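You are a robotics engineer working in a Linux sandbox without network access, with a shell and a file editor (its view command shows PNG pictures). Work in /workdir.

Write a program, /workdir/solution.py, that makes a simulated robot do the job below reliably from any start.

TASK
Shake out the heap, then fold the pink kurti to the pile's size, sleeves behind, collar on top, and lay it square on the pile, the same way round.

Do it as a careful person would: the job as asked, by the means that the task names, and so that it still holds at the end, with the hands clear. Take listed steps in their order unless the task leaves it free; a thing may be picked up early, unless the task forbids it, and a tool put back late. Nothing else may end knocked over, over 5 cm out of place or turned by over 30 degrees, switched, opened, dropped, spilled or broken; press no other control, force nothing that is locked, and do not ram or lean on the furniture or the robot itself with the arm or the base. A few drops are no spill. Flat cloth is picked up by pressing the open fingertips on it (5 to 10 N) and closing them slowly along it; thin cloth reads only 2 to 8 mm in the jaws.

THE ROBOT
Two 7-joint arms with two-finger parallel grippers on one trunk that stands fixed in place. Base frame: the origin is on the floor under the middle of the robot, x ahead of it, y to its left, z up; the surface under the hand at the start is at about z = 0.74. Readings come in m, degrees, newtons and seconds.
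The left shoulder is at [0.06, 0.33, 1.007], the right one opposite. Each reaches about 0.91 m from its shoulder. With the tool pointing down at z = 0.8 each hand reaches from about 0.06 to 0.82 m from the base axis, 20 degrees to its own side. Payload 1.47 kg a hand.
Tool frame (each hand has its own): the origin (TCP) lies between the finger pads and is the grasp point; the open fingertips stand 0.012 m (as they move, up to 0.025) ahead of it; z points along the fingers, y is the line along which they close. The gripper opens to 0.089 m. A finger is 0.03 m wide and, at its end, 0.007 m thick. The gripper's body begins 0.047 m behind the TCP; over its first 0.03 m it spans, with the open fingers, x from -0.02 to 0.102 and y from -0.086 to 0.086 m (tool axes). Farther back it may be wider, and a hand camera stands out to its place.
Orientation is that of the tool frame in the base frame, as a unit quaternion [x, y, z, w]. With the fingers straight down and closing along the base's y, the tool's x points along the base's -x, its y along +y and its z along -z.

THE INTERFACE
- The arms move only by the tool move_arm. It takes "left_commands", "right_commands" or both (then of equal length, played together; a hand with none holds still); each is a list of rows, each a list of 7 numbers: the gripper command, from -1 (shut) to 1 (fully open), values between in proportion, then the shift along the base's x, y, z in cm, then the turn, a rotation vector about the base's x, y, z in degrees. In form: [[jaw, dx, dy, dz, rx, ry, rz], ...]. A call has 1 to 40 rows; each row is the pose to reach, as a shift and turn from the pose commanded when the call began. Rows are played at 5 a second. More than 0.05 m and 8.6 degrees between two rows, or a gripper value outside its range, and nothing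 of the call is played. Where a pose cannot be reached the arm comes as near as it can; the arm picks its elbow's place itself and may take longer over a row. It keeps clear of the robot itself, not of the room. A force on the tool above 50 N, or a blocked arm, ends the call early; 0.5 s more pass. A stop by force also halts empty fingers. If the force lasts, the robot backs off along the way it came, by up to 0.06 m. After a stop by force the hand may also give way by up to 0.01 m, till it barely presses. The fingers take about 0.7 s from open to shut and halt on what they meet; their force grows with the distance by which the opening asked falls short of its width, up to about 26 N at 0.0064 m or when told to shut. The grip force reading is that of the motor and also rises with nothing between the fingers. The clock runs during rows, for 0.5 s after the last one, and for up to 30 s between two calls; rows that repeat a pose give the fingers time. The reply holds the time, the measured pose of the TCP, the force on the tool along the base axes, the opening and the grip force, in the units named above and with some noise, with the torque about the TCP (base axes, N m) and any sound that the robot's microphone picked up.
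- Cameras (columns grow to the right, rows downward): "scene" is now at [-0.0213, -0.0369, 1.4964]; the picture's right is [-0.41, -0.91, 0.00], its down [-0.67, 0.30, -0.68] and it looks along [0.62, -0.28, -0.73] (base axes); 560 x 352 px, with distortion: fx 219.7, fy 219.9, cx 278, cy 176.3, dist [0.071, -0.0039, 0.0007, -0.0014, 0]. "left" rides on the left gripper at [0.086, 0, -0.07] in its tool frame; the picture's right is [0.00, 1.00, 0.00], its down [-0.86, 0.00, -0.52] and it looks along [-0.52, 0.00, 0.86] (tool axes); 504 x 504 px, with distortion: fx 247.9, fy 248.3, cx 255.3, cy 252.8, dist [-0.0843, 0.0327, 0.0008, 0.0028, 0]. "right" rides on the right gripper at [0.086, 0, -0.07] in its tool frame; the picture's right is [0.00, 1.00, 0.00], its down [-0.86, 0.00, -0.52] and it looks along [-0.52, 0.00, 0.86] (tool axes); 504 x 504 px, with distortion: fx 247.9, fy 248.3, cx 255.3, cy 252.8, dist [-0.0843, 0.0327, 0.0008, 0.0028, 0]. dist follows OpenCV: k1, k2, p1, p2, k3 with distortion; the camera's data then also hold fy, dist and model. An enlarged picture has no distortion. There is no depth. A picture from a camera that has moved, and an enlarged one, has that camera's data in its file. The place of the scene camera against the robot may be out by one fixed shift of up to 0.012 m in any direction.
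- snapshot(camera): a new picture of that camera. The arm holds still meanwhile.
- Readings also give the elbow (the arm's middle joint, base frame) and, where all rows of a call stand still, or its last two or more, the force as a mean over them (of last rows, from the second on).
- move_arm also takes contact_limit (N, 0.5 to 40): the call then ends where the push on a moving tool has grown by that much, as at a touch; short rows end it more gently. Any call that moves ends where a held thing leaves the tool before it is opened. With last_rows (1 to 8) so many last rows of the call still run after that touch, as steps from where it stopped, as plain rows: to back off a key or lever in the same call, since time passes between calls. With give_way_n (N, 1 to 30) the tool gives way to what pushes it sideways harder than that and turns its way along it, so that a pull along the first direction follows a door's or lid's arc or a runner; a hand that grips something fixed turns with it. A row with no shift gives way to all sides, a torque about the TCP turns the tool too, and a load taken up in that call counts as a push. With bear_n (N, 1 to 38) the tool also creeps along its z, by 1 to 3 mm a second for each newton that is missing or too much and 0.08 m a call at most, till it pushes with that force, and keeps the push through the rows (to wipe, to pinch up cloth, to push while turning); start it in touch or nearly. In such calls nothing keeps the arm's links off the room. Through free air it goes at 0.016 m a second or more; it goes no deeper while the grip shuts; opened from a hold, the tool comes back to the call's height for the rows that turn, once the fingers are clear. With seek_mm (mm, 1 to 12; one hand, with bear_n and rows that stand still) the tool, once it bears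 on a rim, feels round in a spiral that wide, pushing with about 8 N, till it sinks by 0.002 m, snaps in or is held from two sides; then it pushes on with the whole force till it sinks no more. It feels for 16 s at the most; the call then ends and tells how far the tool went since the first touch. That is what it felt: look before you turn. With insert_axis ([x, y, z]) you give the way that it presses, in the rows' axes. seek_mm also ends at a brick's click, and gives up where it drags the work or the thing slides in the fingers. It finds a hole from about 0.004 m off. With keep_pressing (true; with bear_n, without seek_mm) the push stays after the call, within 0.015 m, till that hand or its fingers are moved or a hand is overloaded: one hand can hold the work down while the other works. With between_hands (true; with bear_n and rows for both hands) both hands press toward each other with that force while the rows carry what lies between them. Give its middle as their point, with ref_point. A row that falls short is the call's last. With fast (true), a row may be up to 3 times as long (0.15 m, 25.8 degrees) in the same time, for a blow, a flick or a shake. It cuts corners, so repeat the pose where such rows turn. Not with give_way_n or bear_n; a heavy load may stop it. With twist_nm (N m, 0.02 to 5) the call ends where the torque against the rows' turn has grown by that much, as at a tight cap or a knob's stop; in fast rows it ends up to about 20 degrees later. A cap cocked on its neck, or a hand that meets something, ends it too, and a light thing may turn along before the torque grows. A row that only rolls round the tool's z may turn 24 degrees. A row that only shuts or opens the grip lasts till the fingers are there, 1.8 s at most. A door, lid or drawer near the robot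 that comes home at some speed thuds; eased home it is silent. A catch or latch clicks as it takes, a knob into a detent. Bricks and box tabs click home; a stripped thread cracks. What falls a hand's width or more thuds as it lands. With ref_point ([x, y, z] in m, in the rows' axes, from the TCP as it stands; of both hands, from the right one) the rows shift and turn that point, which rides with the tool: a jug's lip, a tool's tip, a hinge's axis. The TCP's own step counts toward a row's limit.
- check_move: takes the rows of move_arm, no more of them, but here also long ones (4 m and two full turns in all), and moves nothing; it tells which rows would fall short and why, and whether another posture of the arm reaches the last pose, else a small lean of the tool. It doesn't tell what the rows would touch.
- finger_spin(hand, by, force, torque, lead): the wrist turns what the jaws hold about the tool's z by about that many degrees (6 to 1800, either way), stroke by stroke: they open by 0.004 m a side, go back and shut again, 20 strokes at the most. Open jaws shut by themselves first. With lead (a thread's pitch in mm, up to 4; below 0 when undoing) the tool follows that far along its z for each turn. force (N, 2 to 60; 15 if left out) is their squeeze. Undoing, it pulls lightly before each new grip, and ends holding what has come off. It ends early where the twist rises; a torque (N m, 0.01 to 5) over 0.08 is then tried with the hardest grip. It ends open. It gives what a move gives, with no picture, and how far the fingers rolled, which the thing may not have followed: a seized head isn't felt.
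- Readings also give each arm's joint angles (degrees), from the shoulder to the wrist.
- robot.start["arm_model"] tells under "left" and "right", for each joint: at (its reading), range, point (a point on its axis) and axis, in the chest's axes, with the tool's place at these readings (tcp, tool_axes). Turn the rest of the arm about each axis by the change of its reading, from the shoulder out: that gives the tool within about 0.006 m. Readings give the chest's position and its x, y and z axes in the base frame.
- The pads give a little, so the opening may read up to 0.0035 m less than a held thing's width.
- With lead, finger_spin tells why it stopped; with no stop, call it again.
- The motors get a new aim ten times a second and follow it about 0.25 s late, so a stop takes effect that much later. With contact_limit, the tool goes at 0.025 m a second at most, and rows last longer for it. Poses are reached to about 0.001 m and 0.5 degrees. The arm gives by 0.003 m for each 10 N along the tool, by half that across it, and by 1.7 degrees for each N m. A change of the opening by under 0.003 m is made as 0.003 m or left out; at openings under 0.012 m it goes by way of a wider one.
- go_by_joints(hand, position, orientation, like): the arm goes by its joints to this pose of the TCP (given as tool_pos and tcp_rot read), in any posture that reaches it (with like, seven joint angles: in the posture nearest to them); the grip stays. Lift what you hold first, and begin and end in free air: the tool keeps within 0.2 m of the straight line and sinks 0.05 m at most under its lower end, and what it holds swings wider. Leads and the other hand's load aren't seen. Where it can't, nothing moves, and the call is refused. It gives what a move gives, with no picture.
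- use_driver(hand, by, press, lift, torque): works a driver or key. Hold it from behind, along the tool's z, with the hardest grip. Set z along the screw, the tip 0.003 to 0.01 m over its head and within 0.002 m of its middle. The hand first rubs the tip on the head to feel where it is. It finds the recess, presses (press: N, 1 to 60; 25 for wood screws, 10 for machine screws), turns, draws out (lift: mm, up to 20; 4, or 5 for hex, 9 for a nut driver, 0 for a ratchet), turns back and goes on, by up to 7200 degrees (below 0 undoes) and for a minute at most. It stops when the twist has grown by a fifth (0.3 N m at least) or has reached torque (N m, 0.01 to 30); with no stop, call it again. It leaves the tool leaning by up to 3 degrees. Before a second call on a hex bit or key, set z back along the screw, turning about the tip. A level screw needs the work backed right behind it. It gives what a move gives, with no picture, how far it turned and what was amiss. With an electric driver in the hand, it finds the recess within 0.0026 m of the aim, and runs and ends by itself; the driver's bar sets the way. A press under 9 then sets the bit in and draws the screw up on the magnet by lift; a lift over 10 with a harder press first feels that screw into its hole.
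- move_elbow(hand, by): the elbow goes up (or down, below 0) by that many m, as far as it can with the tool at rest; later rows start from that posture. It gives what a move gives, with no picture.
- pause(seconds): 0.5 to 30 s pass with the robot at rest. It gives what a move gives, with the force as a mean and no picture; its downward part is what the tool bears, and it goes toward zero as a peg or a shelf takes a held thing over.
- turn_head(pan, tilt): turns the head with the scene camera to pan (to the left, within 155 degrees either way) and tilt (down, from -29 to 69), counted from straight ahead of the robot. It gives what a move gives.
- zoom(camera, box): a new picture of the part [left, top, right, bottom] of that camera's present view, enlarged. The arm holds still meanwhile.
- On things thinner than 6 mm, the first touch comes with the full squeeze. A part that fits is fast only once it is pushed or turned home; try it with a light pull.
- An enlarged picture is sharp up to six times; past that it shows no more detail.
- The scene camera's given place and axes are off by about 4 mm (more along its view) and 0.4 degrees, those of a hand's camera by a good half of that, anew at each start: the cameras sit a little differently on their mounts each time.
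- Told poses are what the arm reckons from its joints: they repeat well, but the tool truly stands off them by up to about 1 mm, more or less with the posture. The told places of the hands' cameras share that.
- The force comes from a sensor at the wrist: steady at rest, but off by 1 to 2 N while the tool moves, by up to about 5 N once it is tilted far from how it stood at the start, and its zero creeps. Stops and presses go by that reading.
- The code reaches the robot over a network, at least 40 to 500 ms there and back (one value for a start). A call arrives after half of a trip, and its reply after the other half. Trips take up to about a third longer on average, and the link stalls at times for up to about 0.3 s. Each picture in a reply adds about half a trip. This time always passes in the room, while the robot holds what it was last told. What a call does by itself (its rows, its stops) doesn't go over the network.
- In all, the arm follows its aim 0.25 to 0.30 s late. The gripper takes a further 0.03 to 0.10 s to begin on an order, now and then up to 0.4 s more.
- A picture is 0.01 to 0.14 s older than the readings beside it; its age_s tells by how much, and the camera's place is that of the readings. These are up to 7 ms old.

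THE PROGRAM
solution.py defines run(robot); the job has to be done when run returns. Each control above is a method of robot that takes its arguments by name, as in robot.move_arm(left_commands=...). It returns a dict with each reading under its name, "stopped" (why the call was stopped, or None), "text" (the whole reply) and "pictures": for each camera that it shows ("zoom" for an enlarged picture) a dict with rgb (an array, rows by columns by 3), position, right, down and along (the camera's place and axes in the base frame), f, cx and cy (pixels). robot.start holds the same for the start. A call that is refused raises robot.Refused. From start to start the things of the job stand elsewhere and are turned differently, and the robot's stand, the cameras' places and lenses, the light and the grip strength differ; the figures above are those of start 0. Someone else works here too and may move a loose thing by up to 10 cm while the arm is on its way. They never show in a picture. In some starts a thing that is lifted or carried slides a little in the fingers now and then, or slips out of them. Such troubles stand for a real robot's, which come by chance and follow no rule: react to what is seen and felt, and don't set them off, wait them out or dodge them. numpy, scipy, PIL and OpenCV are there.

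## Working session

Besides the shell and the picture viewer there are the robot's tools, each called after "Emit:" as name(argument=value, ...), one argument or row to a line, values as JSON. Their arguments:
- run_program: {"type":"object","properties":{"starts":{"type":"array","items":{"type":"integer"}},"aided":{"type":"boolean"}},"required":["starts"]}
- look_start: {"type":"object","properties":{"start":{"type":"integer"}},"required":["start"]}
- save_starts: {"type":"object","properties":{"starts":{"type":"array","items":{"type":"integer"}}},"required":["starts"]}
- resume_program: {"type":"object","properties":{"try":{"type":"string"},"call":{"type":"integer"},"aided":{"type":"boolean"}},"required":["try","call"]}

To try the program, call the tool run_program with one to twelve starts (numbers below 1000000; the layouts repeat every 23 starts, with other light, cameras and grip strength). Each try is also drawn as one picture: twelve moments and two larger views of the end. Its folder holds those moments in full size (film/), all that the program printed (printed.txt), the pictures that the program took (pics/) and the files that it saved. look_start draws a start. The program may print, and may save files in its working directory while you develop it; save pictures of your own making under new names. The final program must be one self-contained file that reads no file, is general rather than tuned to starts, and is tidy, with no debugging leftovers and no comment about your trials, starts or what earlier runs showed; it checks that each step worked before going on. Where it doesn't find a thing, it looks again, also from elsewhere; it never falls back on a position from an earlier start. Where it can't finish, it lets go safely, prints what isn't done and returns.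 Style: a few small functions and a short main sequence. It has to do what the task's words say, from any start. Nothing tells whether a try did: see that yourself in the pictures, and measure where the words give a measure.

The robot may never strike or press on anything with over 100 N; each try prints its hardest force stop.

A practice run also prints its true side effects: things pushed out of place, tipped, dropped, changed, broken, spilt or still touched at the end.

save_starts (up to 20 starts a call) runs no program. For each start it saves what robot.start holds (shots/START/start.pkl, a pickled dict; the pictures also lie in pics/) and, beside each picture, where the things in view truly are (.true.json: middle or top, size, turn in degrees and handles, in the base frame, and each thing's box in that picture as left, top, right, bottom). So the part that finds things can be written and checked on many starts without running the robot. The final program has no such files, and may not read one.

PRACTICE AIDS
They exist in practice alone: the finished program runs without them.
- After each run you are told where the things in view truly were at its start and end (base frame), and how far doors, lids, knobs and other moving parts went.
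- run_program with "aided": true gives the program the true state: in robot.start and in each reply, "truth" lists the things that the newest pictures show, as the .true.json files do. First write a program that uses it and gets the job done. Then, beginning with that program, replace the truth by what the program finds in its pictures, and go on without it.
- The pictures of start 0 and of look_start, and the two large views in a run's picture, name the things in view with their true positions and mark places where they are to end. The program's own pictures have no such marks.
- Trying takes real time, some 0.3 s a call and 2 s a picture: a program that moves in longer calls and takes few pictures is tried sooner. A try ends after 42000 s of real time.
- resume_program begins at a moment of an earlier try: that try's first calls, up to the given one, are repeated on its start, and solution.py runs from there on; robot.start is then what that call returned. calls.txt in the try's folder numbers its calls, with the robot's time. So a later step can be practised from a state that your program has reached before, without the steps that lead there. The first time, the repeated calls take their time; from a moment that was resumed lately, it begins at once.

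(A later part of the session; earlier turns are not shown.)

```bash
cd /workdir; cp solution.py dev/final_v5.py; ls runs | grep -E "^02[45]"; cat runs/025*/printed.txt | cut -c1-200; diff runs/024_start107/solution.py runs/025_start107/solution.py; sed -n 150,186p runs/024_start107/calls.txt | tr '\n' ';'
```

```text
024_start107
025_start107
start 385.6 {'left': ([0.39, 0.32, 1.22, 0.0, 12.17, 0.0, 0.09], [-7.9, -31.1, 5.7, 104.4, 3.5, 94.4, -2.1]), 'right': ([0.45, -0.02, 1.0, 0.11, -0.11, 0.23, 0.09], [5.2, 4.8, 34.7, 104.8, -2.7, 71.3,
mishap an arm fell short
wound 389.4 {'left': ([0.33, 0.54, 1.07, 142.15, 4.68, 0.21, 0.09], [104.5, -103.6, -18.4, 115.2, -68.8, 156.2, -175.4]), 'right': ([0.45, -0.02, 1.0, 0.11, 0.11, 0.23, 0.09], [5.2, 4.6, 34.7, 105.1, 
recovered 398.0 {'left': ([0.3, 0.66, 0.98, 19.92, 0.04, -0.23, 0.09], [-24.6, -14.2, -27.1, 126.0, -6.8, 67.0, -28.4]), 'right': ([0.45, -0.02, 1.0, 0.11, -0.0, 0.23, 0.09], [5.3, 4.8, 34.5, 104.9, -
['cuffs', 'corners', 'apex', 'corners', 'hem', 'corners', 'hem']
end 693.3 {'left': ([0.39, 0.32, 1.22, 0.23, 11.93, -0.09, 0.09], [-1.8, -30.7, 2.4, 104.5, 1.2, 94.2, 0.8]), 'right': ([0.45, -0.02, 1.0, -0.23, 0.11, -0.23, 0.09], [-13.3, 6.9, 54.7, 104.4, -6.2, 71
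312c312
<         self.poses = {hand: pose((0, 0), 0, -180, gap=0.089) for hand in HANDS}
---
>         self.poses = {hand: pose((0, 0), 0, -90, gap=0.089) for hand in HANDS}
374c374
<             self.take(self.robot.go_by_joints(**goal))
---
>             reply = self.robot.go_by_joints(**goal)
377c377,379
<             self.take(self.robot.go_by_joints(**goal))
---
>             reply = self.robot.go_by_joints(**goal)
>         self.poses[hand][3] = p[3]
>         self.take(reply)
436,437d437
<     if is_raised(arms, "right"):
<         settle(arms, "right", REST["right"])
524a525,532
> def go_to_rest(arms, hand):
>     """Bring a free hand to rest; by its joints if the straight way fails."""
>     try:
>         settle(arms, hand, REST[hand])
>     except Mishap:
>         arms.go_by_joints(hand, REST[hand], ELBOW_UP[hand])
> 
> 
534c542,544
<         arms.go({"left": REST["left"]}, step=FAST)
---
>         go_to_rest(arms, "left")
>     if not holder:
>         go_to_rest(arms, "right")
875a886,906
> 
> 
> def run(robot):
>     arms = Arms(robot)
>     show = lambda tag: print(tag, arms.reading["t"], {h: (arms.poses[h].round(2).tolist(), arms.reading[h + "_joint angles"]) for h in HANDS})
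>     show("start")
>     arms.poses["left"][3] += 360
>     try:
>         arms.go({"left": REST["left"]}, step=FAST)
>     except Mishap as m:
>         print("mishap", m)
>     show("wound")
>     recover(arms)
>     show("recovered")
>     lays = ["cuffs"]
>     try:
>         shake_out(arms, None, lays)
>     except Mishap as m:
>         print("mishap", m)
>     print(lays)
>     show("end")
150 311.8 s move_arm;151 313.4 s move_arm;152 314.4 s move_arm;153 316.9 s move_arm;154 318.7 s move_arm;155 321.2 s move_arm;156 324.8 s move_arm;157 326.8 s move_arm;158 326.9 s snapshot;159 328.9 s move_arm;160 332.4 s move_arm;161 335.2 s move_arm;162 337.0 s move_arm;163 339.6 s move_arm;164 341.4 s move_arm;165 344.1 s move_arm;166 349.6 s move_arm;167 352.1 s move_arm;168 353.6 s move_arm;169 355.1 s move_arm;170 355.2 s snapshot;171 357.7 s move_arm;172 361.2 s move_arm;173 368.4 s move_arm;174 370.0 s move_arm;175 371.9 s move_arm;176 373.2 s move_arm;177 375.7 s move_arm;178 380.4 s move_arm;179 382.0 s move_arm;180 384.0 s move_arm;181 385.6 s move_arm;182 389.5 s move_arm;183 391.9 s move_arm;184 393.9 s move_arm;185 396.2 s move_arm;186 398.3 s move_arm;
```

Emit:
run_program(
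  starts=[214,215,216,217,218,219,220,221,222,223,224,226],
)

```text
start 214: the program ran to its end; ended at 1458 s after 572 calls; force stops 0; side effects: none; picture: runs/031_start214/film.png
truly, at the start (base frame, m): pink kurti middle [0.648, -0.333, 0.772], its own corners (two of the hem, then the upper outer ends) [[0.666, -0.256, 0.741], [0.653, -0.328, 0.741], [0.54, -0.354, 0.741], [0.737, -0.302, 0.741]], the middle of its top edge [0.603, -0.408, 0.745], 20% lying open; folded yellow kurti middle [0.425, -0.099, 0.771], turned -61.0 degrees; folded green kurti middle [0.431, -0.094, 0.75], turned -64.0 degrees
truly, at the end (base frame, m): pink kurti middle [0.419, -0.103, 0.794], its own corners (two of the hem, then the upper outer ends) [[0.483, -0.039, 0.788], [0.51, -0.087, 0.794], [0.468, -0.134, 0.791], [0.414, -0.021, 0.791]], the middle of its top edge [0.525, -0.041, 0.782], 29% lying open; folded yellow kurti middle [0.425, -0.099, 0.771], turned -61.0 degrees; folded green kurti middle [0.431, -0.094, 0.75], turned -64.0 degrees
At 316 s: the kurti is not square on the pile
At 821 s: the kurti is not square on the pile
Done: the kurti lies folded on the pile.

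start 215: the program ran to its end; ended at 291 s after 126 calls; force stops 0; side effects: none; picture: runs/031_start215/film.png
truly, at the start (base frame, m): pink kurti middle [0.656, -0.368, 0.772], its own corners (two of the hem, then the upper outer ends) [[0.662, -0.289, 0.741], [0.66, -0.362, 0.741], [0.552, -0.404, 0.741], [0.739, -0.324, 0.741]], the middle of its top edge [0.622, -0.448, 0.745], 21% lying open; folded yellow kurti middle [0.449, -0.1, 0.771], turned -62.0 degrees; folded green kurti middle [0.456, -0.096, 0.75], turned -65.0 degrees
truly, at the end (base frame, m): pink kurti middle [0.445, -0.101, 0.794], its own corners (two of the hem, then the upper outer ends) [[0.504, -0.008, 0.786], [0.531, -0.104, 0.788], [0.481, -0.121, 0.797], [0.45, -0.034, 0.797]], the middle of its top edge [0.559, -0.051, 0.775], 29% lying open; folded yellow kurti middle [0.449, -0.101, 0.771], turned -62.0 degrees; folded green kurti middle [0.456, -0.096, 0.75], turned -65.0 degrees
Done: the kurti lies folded on the pile.

start 216: the program ran to its end; ended at 1715 s after 732 calls; force stops 0; side effects: none; picture: runs/031_start216/film.png
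truly, at the start (base frame, m): pink kurti middle [0.659, -0.27, 0.772], its own corners (two of the hem, then the upper outer ends) [[0.669, -0.191, 0.741], [0.663, -0.264, 0.741], [0.553, -0.3, 0.741], [0.744, -0.23, 0.741]], the middle of its top edge [0.62, -0.348, 0.745], 21% lying open; folded yellow kurti middle [0.389, -0.096, 0.771], turned -91.0 degrees; folded green kurti middle [0.399, -0.095, 0.75], turned -94.0 degrees
truly, at the end (base frame, m): pink kurti middle [0.384, -0.095, 0.795], its own corners (two of the hem, then the upper outer ends) [[0.47, -0.036, 0.783], [0.448, -0.126, 0.786], [0.435, -0.157, 0.788], [0.429, -0.104, 0.789]], the middle of its top edge [0.506, -0.118, 0.777], 30% lying open; folded yellow kurti middle [0.389, -0.097, 0.771], turned -91.0 degrees; folded green kurti middle [0.399, -0.095, 0.75], turned -94.0 degrees
At 119 s: the cloth is not in the fingers
At 441 s: the kurti is not square on the pile
Done: the kurti lies folded on the pile.

start 217: the program ran to its end; ended at 326 s after 138 calls; force stops 0; side effects: none; picture: runs/031_start217/film.png
truly, at the start (base frame, m): pink kurti middle [0.664, -0.377, 0.772], its own corners (two of the hem, then the upper outer ends) [[0.656, -0.298, 0.741], [0.667, -0.37, 0.741], [0.567, -0.43, 0.741], [0.738, -0.32, 0.741]], the middle of its top edge [0.644, -0.462, 0.745], 20% lying open; folded yellow kurti middle [0.433, -0.093, 0.771], turned -109.0 degrees; folded green kurti middle [0.442, -0.091, 0.75], turned -111.0 degrees
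truly, at the end (base frame, m): pink kurti middle [0.415, -0.086, 0.794], its own corners (two of the hem, then the upper outer ends) [[0.516, -0.083, 0.785], [0.481, -0.171, 0.787], [0.413, -0.138, 0.794], [0.466, -0.027, 0.796]], the middle of its top edge [0.528, -0.129, 0.783], 28% lying open; folded yellow kurti middle [0.433, -0.093, 0.771], turned -109.0 degrees; folded green kurti middle [0.442, -0.091, 0.75], turned -111.0 degrees
Done: the kurti lies folded on the pile.

start 218: the program ran to its end; ended at 295 s after 126 calls; force stops 0; side effects: none; picture: runs/031_start218/film.png
truly, at the start (base frame, m): pink kurti middle [0.686, -0.284, 0.772], its own corners (two of the hem, then the upper outer ends) [[0.654, -0.212, 0.741], [0.687, -0.277, 0.741], [0.61, -0.365, 0.741], [0.739, -0.206, 0.741]], the middle of its top edge [0.693, -0.371, 0.745], 21% lying open; folded yellow kurti middle [0.399, -0.14, 0.771], turned -100.0 degrees; folded green kurti middle [0.409, -0.143, 0.75], turned -102.0 degrees
truly, at the end (base frame, m): pink kurti middle [0.387, -0.135, 0.794], its own corners (two of the hem, then the upper outer ends) [[0.472, -0.104, 0.784], [0.469, -0.19, 0.786], [0.403, -0.193, 0.791], [0.392, -0.099, 0.799]], the middle of its top edge [0.511, -0.158, 0.783], 28% lying open; folded yellow kurti middle [0.399, -0.14, 0.771], turned -100.0 degrees; folded green kurti middle [0.409, -0.143, 0.75], turned -102.0 degrees
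Done: the kurti lies folded on the pile.

start 219: the program ran to its end; ended at 296 s after 126 calls; force stops 0; side effects: none; picture: runs/031_start219/film.png
truly, at the start (base frame, m): pink kurti middle [0.563, -0.361, 0.772], its own corners (two of the hem, then the upper outer ends) [[0.567, -0.282, 0.741], [0.567, -0.355, 0.741], [0.459, -0.399, 0.741], [0.646, -0.315, 0.741]], the middle of its top edge [0.531, -0.442, 0.745], 20% lying open; folded yellow kurti middle [0.417, -0.139, 0.771], turned -77.0 degrees; folded green kurti middle [0.427, -0.127, 0.75], turned -79.0 degrees
truly, at the end (base frame, m): pink kurti middle [0.403, -0.137, 0.794], its own corners (two of the hem, then the upper outer ends) [[0.448, -0.047, 0.783], [0.493, -0.179, 0.788], [0.444, -0.18, 0.798], [0.426, -0.125, 0.799]], the middle of its top edge [0.529, -0.105, 0.782], 31% lying open; folded yellow kurti middle [0.417, -0.139, 0.771], turned -77.0 degrees
Done: the kurti lies folded on the pile.

start 220: the program ran to its end; ended at 298 s after 126 calls; force stops 0; side effects: none; picture: runs/031_start220/film.png
truly, at the start (base frame, m): pink kurti middle [0.607, -0.357, 0.772], its own corners (two of the hem, then the upper outer ends) [[0.605, -0.278, 0.741], [0.611, -0.35, 0.741], [0.507, -0.404, 0.741], [0.686, -0.304, 0.741]], the middle of its top edge [0.582, -0.44, 0.745], 21% lying open; folded yellow kurti middle [0.444, -0.09, 0.771], turned -82.0 degrees; folded green kurti middle [0.455, -0.079, 0.75], turned -85.0 degrees
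truly, at the end (base frame, m): pink kurti middle [0.437, -0.091, 0.794], its own corners (two of the hem, then the upper outer ends) [[0.513, -0.015, 0.786], [0.531, -0.119, 0.784], [0.492, -0.123, 0.793], [0.448, -0.025, 0.791]], the middle of its top edge [0.561, -0.077, 0.78], 30% lying open; folded yellow kurti middle [0.444, -0.09, 0.771], turned -82.0 degrees; folded green kurti middle [0.455, -0.079, 0.75], turned -85.0 degrees
Done: the kurti lies folded on the pile.

start 221: the program ran to its end; ended at 292 s after 126 calls; force stops 0; side effects: none; picture: runs/031_start221/film.png
truly, at the start (base frame, m): pink kurti middle [0.672, -0.365, 0.772], its own corners (two of the hem, then the upper outer ends) [[0.659, -0.286, 0.741], [0.674, -0.358, 0.741], [0.579, -0.425, 0.741], [0.742, -0.302, 0.741]], the middle of its top edge [0.658, -0.451, 0.745], 21% lying open; folded yellow kurti middle [0.434, -0.116, 0.771], turned -103.0 degrees; folded green kurti middle [0.444, -0.116, 0.75], turned -106.0 degrees
truly, at the end (base frame, m): pink kurti middle [0.429, -0.107, 0.795], its own corners (two of the hem, then the upper outer ends) [[0.507, -0.088, 0.784], [0.493, -0.17, 0.787], [0.455, -0.163, 0.8], [0.468, -0.048, 0.794]], the middle of its top edge [0.553, -0.136, 0.777], 30% lying open; folded yellow kurti middle [0.434, -0.116, 0.771], turned -103.0 degrees; folded green kurti middle [0.444, -0.116, 0.75], turned -106.0 degrees
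Done: the kurti lies folded on the pile.

start 222: the program ran to its end; ended at 328 s after 126 calls; force stops 0; side effects: none; picture: runs/031_start222/film.png
truly, at the start (base frame, m): pink kurti middle [0.697, -0.318, 0.772], its own corners (two of the hem, then the upper outer ends) [[0.693, -0.238, 0.741], [0.701, -0.311, 0.741], [0.599, -0.367, 0.741], [0.774, -0.263, 0.741]], the middle of its top edge [0.675, -0.402, 0.745], 20% lying open; folded yellow kurti middle [0.438, -0.096, 0.771], turned -80.0 degrees; folded green kurti middle [0.449, -0.084, 0.75], turned -82.0 degrees
truly, at the end (base frame, m): pink kurti middle [0.434, -0.094, 0.794], its own corners (two of the hem, then the upper outer ends) [[0.5, -0.031, 0.786], [0.521, -0.118, 0.791], [0.485, -0.15, 0.795], [0.455, -0.036, 0.796]], the middle of its top edge [0.555, -0.073, 0.779], 29% lying open; folded yellow kurti middle [0.438, -0.096, 0.771], turned -79.0 degrees; folded green kurti middle [0.448, -0.084, 0.75], turned -82.0 degrees
Done: the kurti lies folded on the pile.

start 223: the program ran to its end; ended at 354 s after 150 calls; force stops 0; side effects: none; picture: runs/031_start223/film.png
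truly, at the start (base frame, m): pink kurti middle [0.659, -0.266, 0.772], its own corners (two of the hem, then the upper outer ends) [[0.67, -0.187, 0.741], [0.663, -0.26, 0.741], [0.552, -0.295, 0.741], [0.745, -0.227, 0.741]], the middle of its top edge [0.619, -0.343, 0.745], 21% lying open; folded yellow kurti middle [0.409, -0.062, 0.771], turned -114.0 degrees; folded green kurti middle [0.419, -0.058, 0.75], turned -116.0 degrees
truly, at the end (base frame, m): pink kurti middle [0.401, -0.055, 0.795], its own corners (two of the hem, then the upper outer ends) [[0.496, -0.07, 0.787], [0.444, -0.119, 0.784], [0.391, -0.135, 0.793], [0.466, -0.001, 0.786]], the middle of its top edge [0.518, -0.107, 0.782], 30% lying open; folded yellow kurti middle [0.409, -0.062, 0.771], turned -114.0 degrees; folded green kurti middle [0.419, -0.058, 0.75], turned -116.0 degrees
Done: the kurti lies folded on the pile.

start 224: the program ran to its end; ended at 271 s after 126 calls; force stops 0; side effects: none; picture: runs/031_start224/film.png
truly, at the start (base frame, m): pink kurti middle [0.661, -0.354, 0.772], its own corners (two of the hem, then the upper outer ends) [[0.676, -0.276, 0.741], [0.666, -0.348, 0.741], [0.554, -0.378, 0.741], [0.749, -0.319, 0.741]], the middle of its top edge [0.619, -0.43, 0.745], 21% lying open; folded yellow kurti middle [0.39, -0.119, 0.771], turned -108.0 degrees; folded green kurti middle [0.399, -0.117, 0.75], turned -110.0 degrees
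truly, at the end (base frame, m): pink kurti middle [0.381, -0.109, 0.793], its own corners (two of the hem, then the upper outer ends) [[0.484, -0.101, 0.791], [0.452, -0.157, 0.787], [0.396, -0.157, 0.791], [0.408, -0.06, 0.792]], the middle of its top edge [0.501, -0.139, 0.783], 28% lying open; folded yellow kurti middle [0.39, -0.119, 0.771], turned -108.0 degrees; folded green kurti middle [0.399, -0.117, 0.75], turned -110.0 degrees
Done: the kurti lies folded on the pile.

start 226: the program ran to its end; ended at 795 s after 344 calls; force stops 0; side effects: none; picture: runs/031_start226/film.png
truly, at the start (base frame, m): pink kurti middle [0.644, -0.366, 0.772], its own corners (two of the hem, then the upper outer ends) [[0.652, -0.287, 0.741], [0.648, -0.36, 0.741], [0.539, -0.4, 0.741], [0.728, -0.324, 0.741]], the middle of its top edge [0.608, -0.446, 0.745], 21% lying open; folded yellow kurti middle [0.36, -0.107, 0.771], turned -91.0 degrees; folded green kurti middle [0.37, -0.105, 0.75], turned -94.0 degrees
truly, at the end (base frame, m): pink kurti middle [0.341, -0.101, 0.794], its own corners (two of the hem, then the upper outer ends) [[0.434, -0.089, 0.787], [0.431, -0.135, 0.794], [0.361, -0.171, 0.797], [0.349, -0.046, 0.79]], the middle of its top edge [0.457, -0.103, 0.783], 27% lying open; folded yellow kurti middle [0.36, -0.107, 0.771], turned -91.0 degrees; folded green kurti middle [0.37, -0.105, 0.75], turned -94.0 degrees
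At 286 s: the kurti is not square on the pile
Done: the kurti lies folded on the pile.
```

```bash
cd /workdir; md5sum solution.py dev/final_v5.py runs/031_start214/solution.py; python3 dev/judge.py 031
```

```text
e89eeb137864d85b6af52ddbf80feb16  solution.py
e89eeb137864d85b6af52ddbf80feb16  dev/final_v5.py
e89eeb137864d85b6af52ddbf80feb16  runs/031_start214/solution.py
214:159 {'over': [4, 6, 5, 2], 'size': [10, 6], 'fill': np.float64(0.9), 'bulge': 13, 'aside': 0, 'bare': np.float64(0.0)} pile [ 0.425 -0.094] 29 0.228 0.189 0.775
214:370 {'over': [8, 0, 1, 15], 'size': [8, 16], 'fill': np.float64(0.88), 'bulge': 11, 'aside': -17, 'bare': np.float64(0.0)} pile [ 0.425 -0.095] 30 0.229 0.188 0.775
214:633 {'over': [-1, 8, 6, -2], 'size': [8, 5], 'fill': np.float64(0.88), 'bulge': 11, 'aside': 3, 'bare': np.float64(0.0)} pile [ 0.425 -0.095] 30 0.23 0.189 0.774
215:159 {'over': [-2, 10, 0, 0], 'size': [7, 0], 'fill': np.float64(0.92), 'bulge': 6, 'aside': -6, 'bare': np.float64(0.0)} pile [ 0.451 -0.099] 28 0.227 0.189 0.776
216:228 {'over': [-1, 13, 15, -1], 'size': [12, 14], 'fill': np.float64(0.88), 'bulge': 13, 'aside': 8, 'bare': np.float64(0.0)} pile [ 0.392 -0.092] -2 0.227 0.189 0.771
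216:796 {'over': [-1, 11, 3, 5], 'size': [11, 8], 'fill': np.float64(0.9), 'bulge': 7, 'aside': -6, 'bare': np.float64(0.0)} pile [ 0.392 -0.092] -2 0.228 0.189 0.768
217:171 {'over': [8, -1, -4, 0], 'size': [6, -4], 'fill': np.float64(0.89), 'bulge': 7, 'aside': -1, 'bare': np.float64(0.0)} pile [ 0.432 -0.091] -18 0.228 0.19 0.772
218:157 {'over': [2, 3, -1, 0], 'size': [5, -2], 'fill': np.float64(0.91), 'bulge': 5, 'aside': 5, 'bare': np.float64(0.0)} pile [ 0.4   -0.138] -9 0.227 0.188 0.774
219:159 {'over': [6, 8, -6, 11], 'size': [14, 4], 'fill': np.float64(0.94), 'bulge': 3, 'aside': -6, 'bare': np.float64(0.5)} pile [ 0.413 -0.137] 14 0.228 0.189 0.773
220:159 {'over': [0, 10, 7, 0], 'size': [10, 7], 'fill': np.float64(0.9), 'bulge': 7, 'aside': -4, 'bare': np.float64(0.0)} pile [ 0.445 -0.087] 8 0.227 0.19 0.775
221:159 {'over': [3, 13, -6, 3], 'size': [16, -3], 'fill': np.float64(0.92), 'bulge': 6, 'aside': 0, 'bare': np.float64(0.1)} pile [ 0.436 -0.115] -13 0.228 0.189 0.768
222:160 {'over': [-4, 10, -1, 0], 'size': [6, 0], 'fill': np.float64(0.9), 'bulge': 6, 'aside': 3, 'bare': np.float64(0.0)} pile [ 0.436 -0.099] 11 0.228 0.19 0.765
223:184 {'over': [-1, 8, -2, 7], 'size': [7, 5], 'fill': np.float64(0.92), 'bulge': 5, 'aside': -9, 'bare': np.float64(0.0)} pile [ 0.412 -0.06 ] -23 0.228 0.19 0.774
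224:157 {'over': [0, 4, -8, 3], 'size': [4, -6], 'fill': np.float64(0.93), 'bulge': 3, 'aside': 1, 'bare': np.float64(0.0)} pile [ 0.394 -0.121] -17 0.227 0.187 0.778
226:157 {'over': [17, -11, -5, 0], 'size': [6, -5], 'fill': np.float64(0.92), 'bulge': 4, 'aside': 0, 'bare': np.float64(0.0)} pile [ 0.355 -0.104] -1 0.227 0.189 0.772
226:394 {'over': [8, -7, -13, 1], 'size': [0, -12], 'fill': np.float64(0.93), 'bulge': 3, 'aside': -1, 'bare': np.float64(0.0)} pile [ 0.355 -0.104] -1 0.227 0.189 0.772
```

View /workdir/viz/a.png

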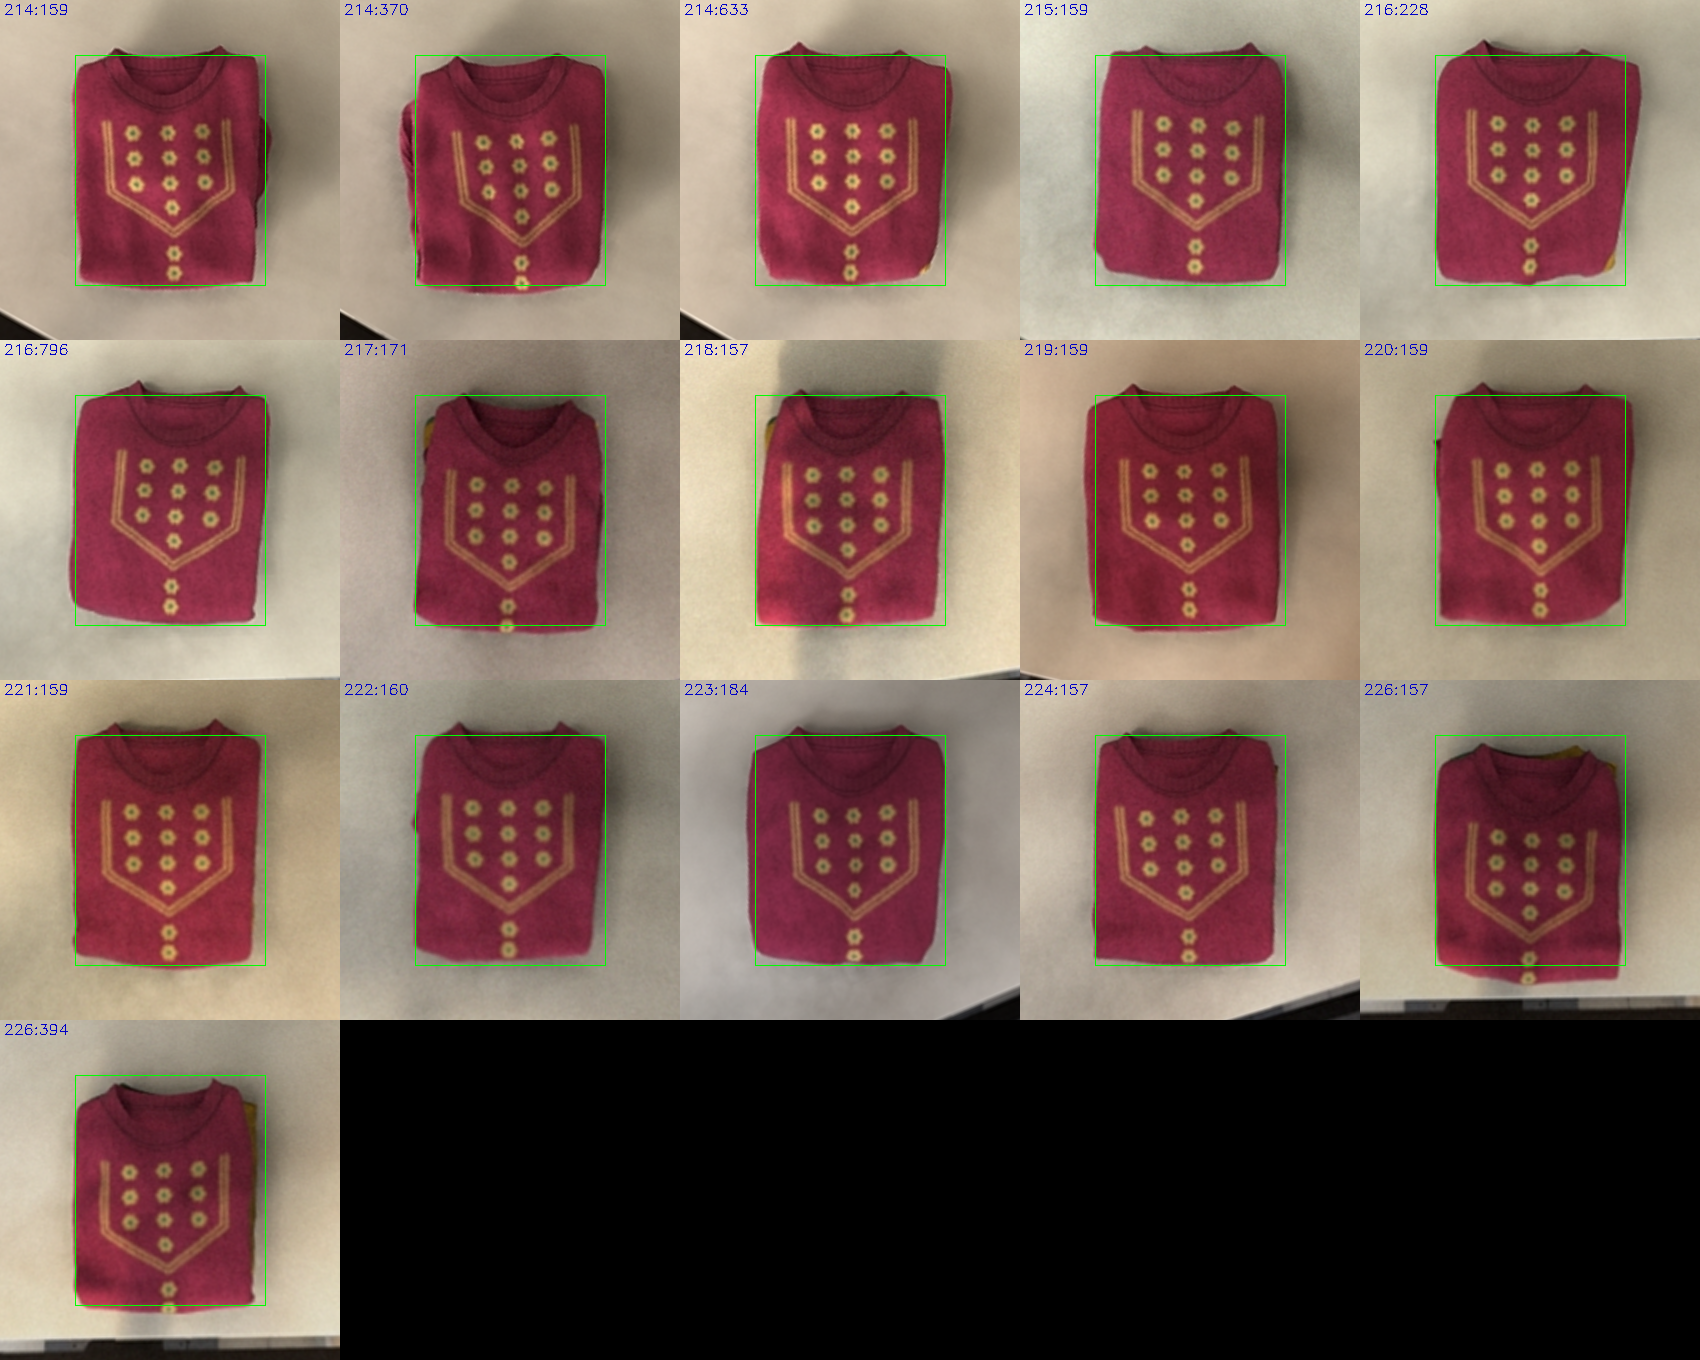

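```bash
cd /workdir; python3 - <<'E'
import cv2,glob,numpy as np
ims=[]
for d in sorted(glob.glob('runs/031_*')):
    im=cv2.imread(d+'/film.png'); im=cv2.resize(im[600:1000,0:640],(480,300),interpolation=cv2.INTER_AREA); cv2.putText(im,d[-3:],(4,18),0,0.6,(0,0,255),2); ims.append(im)
cv2.imwrite('viz/b.png',np.vstack([np.hstack(ims[i:i+3]) for i in range(0,12,3)]))
E
cmp solution.py dev/final_v5.py && echo same; python3 -m pyflakes solution.py; grep -n -E "open\(|imread|imwrite|pickle|truth|DEV|np\.load|np\.save" solution.py; grep -n "print(" solution.py; grep -n "#" solution.py | grep -v -e "-----"; cat runs/031_*/printed.txt | sed 's/At [0-9]* s: //' | sort | uniq -c
```

```text
same
897:            print("Done: the kurti lies folded on the pile.")
900:            print(f"At {arms.reading['t']:.0f} s: {trouble}")
907:    print("Not done: the kurti is not folded neatly on the pile.")
17:LAST_RESTACK = 1200  # seconds; after this a kurti that lies on the pile is left there
18:LAST_LAY = 2400  # seconds; after this the kurti is not laid out again
20:# Top views cover the table with square cells: rows run along x, columns along y.
25:# Half of the kurti's pattern, as (down from the neck, out from the middle), and its edges' names.
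249:    if (along > rim).sum() > (along < -rim).sum():  # the collar end has a notch and sloping corners
251:    length, width = size(angle) + (0.01, 0.008)  # with the rounded edges, which lie in shadow
266:# A pose is an array: the fingertips' middle (3), the heading of the hand's camera side (1),
267:# the fingers' lean toward x and y in degrees (2), and the gap between the fingers (1).
376:        except self.robot.Refused:  # no way from here: try from the goal itself
395:WORK = np.array([0.46, 0.32])  # the middle of the free part of the table
398:OFF_WALL_AT_HEAP = [35, 35, -45, 112, 0, 45, -90]  # postures that keep the right forearm off the wall
684:        if history[-1] == "corners":  # laid by a diagonal, it is a triangle with a third corner for its apex
688:    corner = min(cuffs if collar.score > 0.55 else tips, key=lambda c: c.tip[1])  # will lie on the left
824:    if min(arms.reading[hand + "_opening"] for hand in HANDS) < 0.005:  # not all layers yet
892:    history = ["heap"]  # how the kurti has been laid so far, and the mishaps between
     12 Done: the kurti lies folded on the pile.
      1 the cloth is not in the fingers
      4 the kurti is not square on the pile
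python3.13: No module named pyflakes
```

View /workdir/viz/b.png

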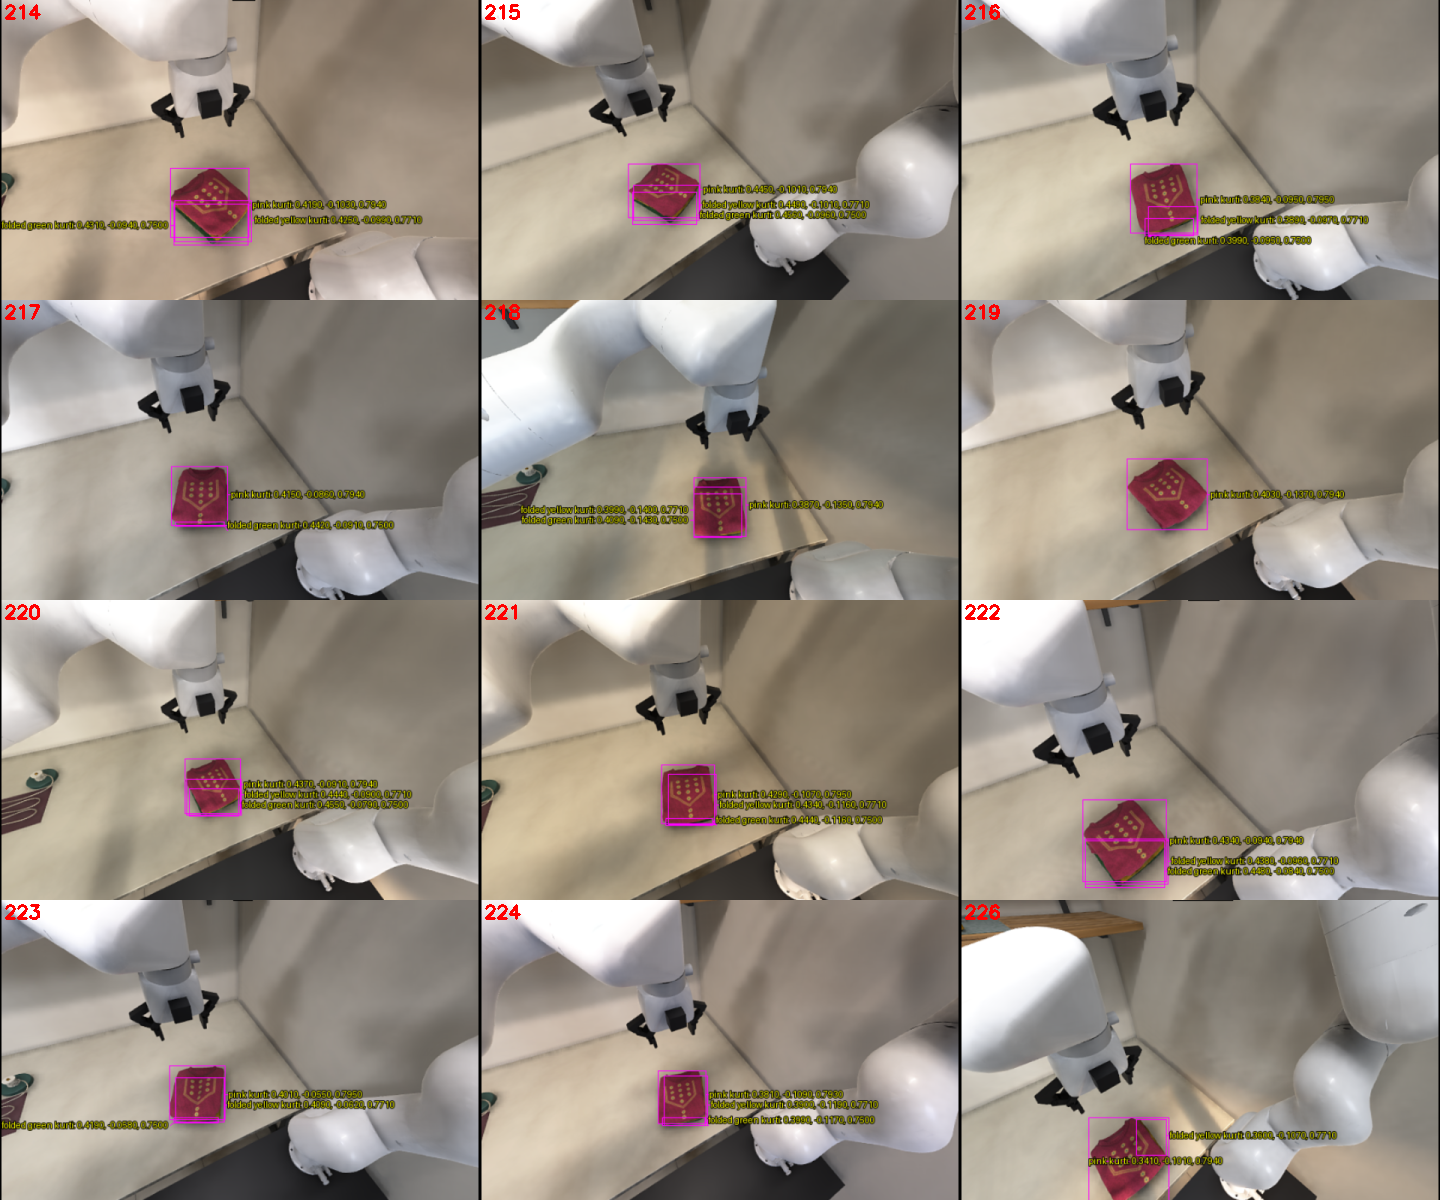

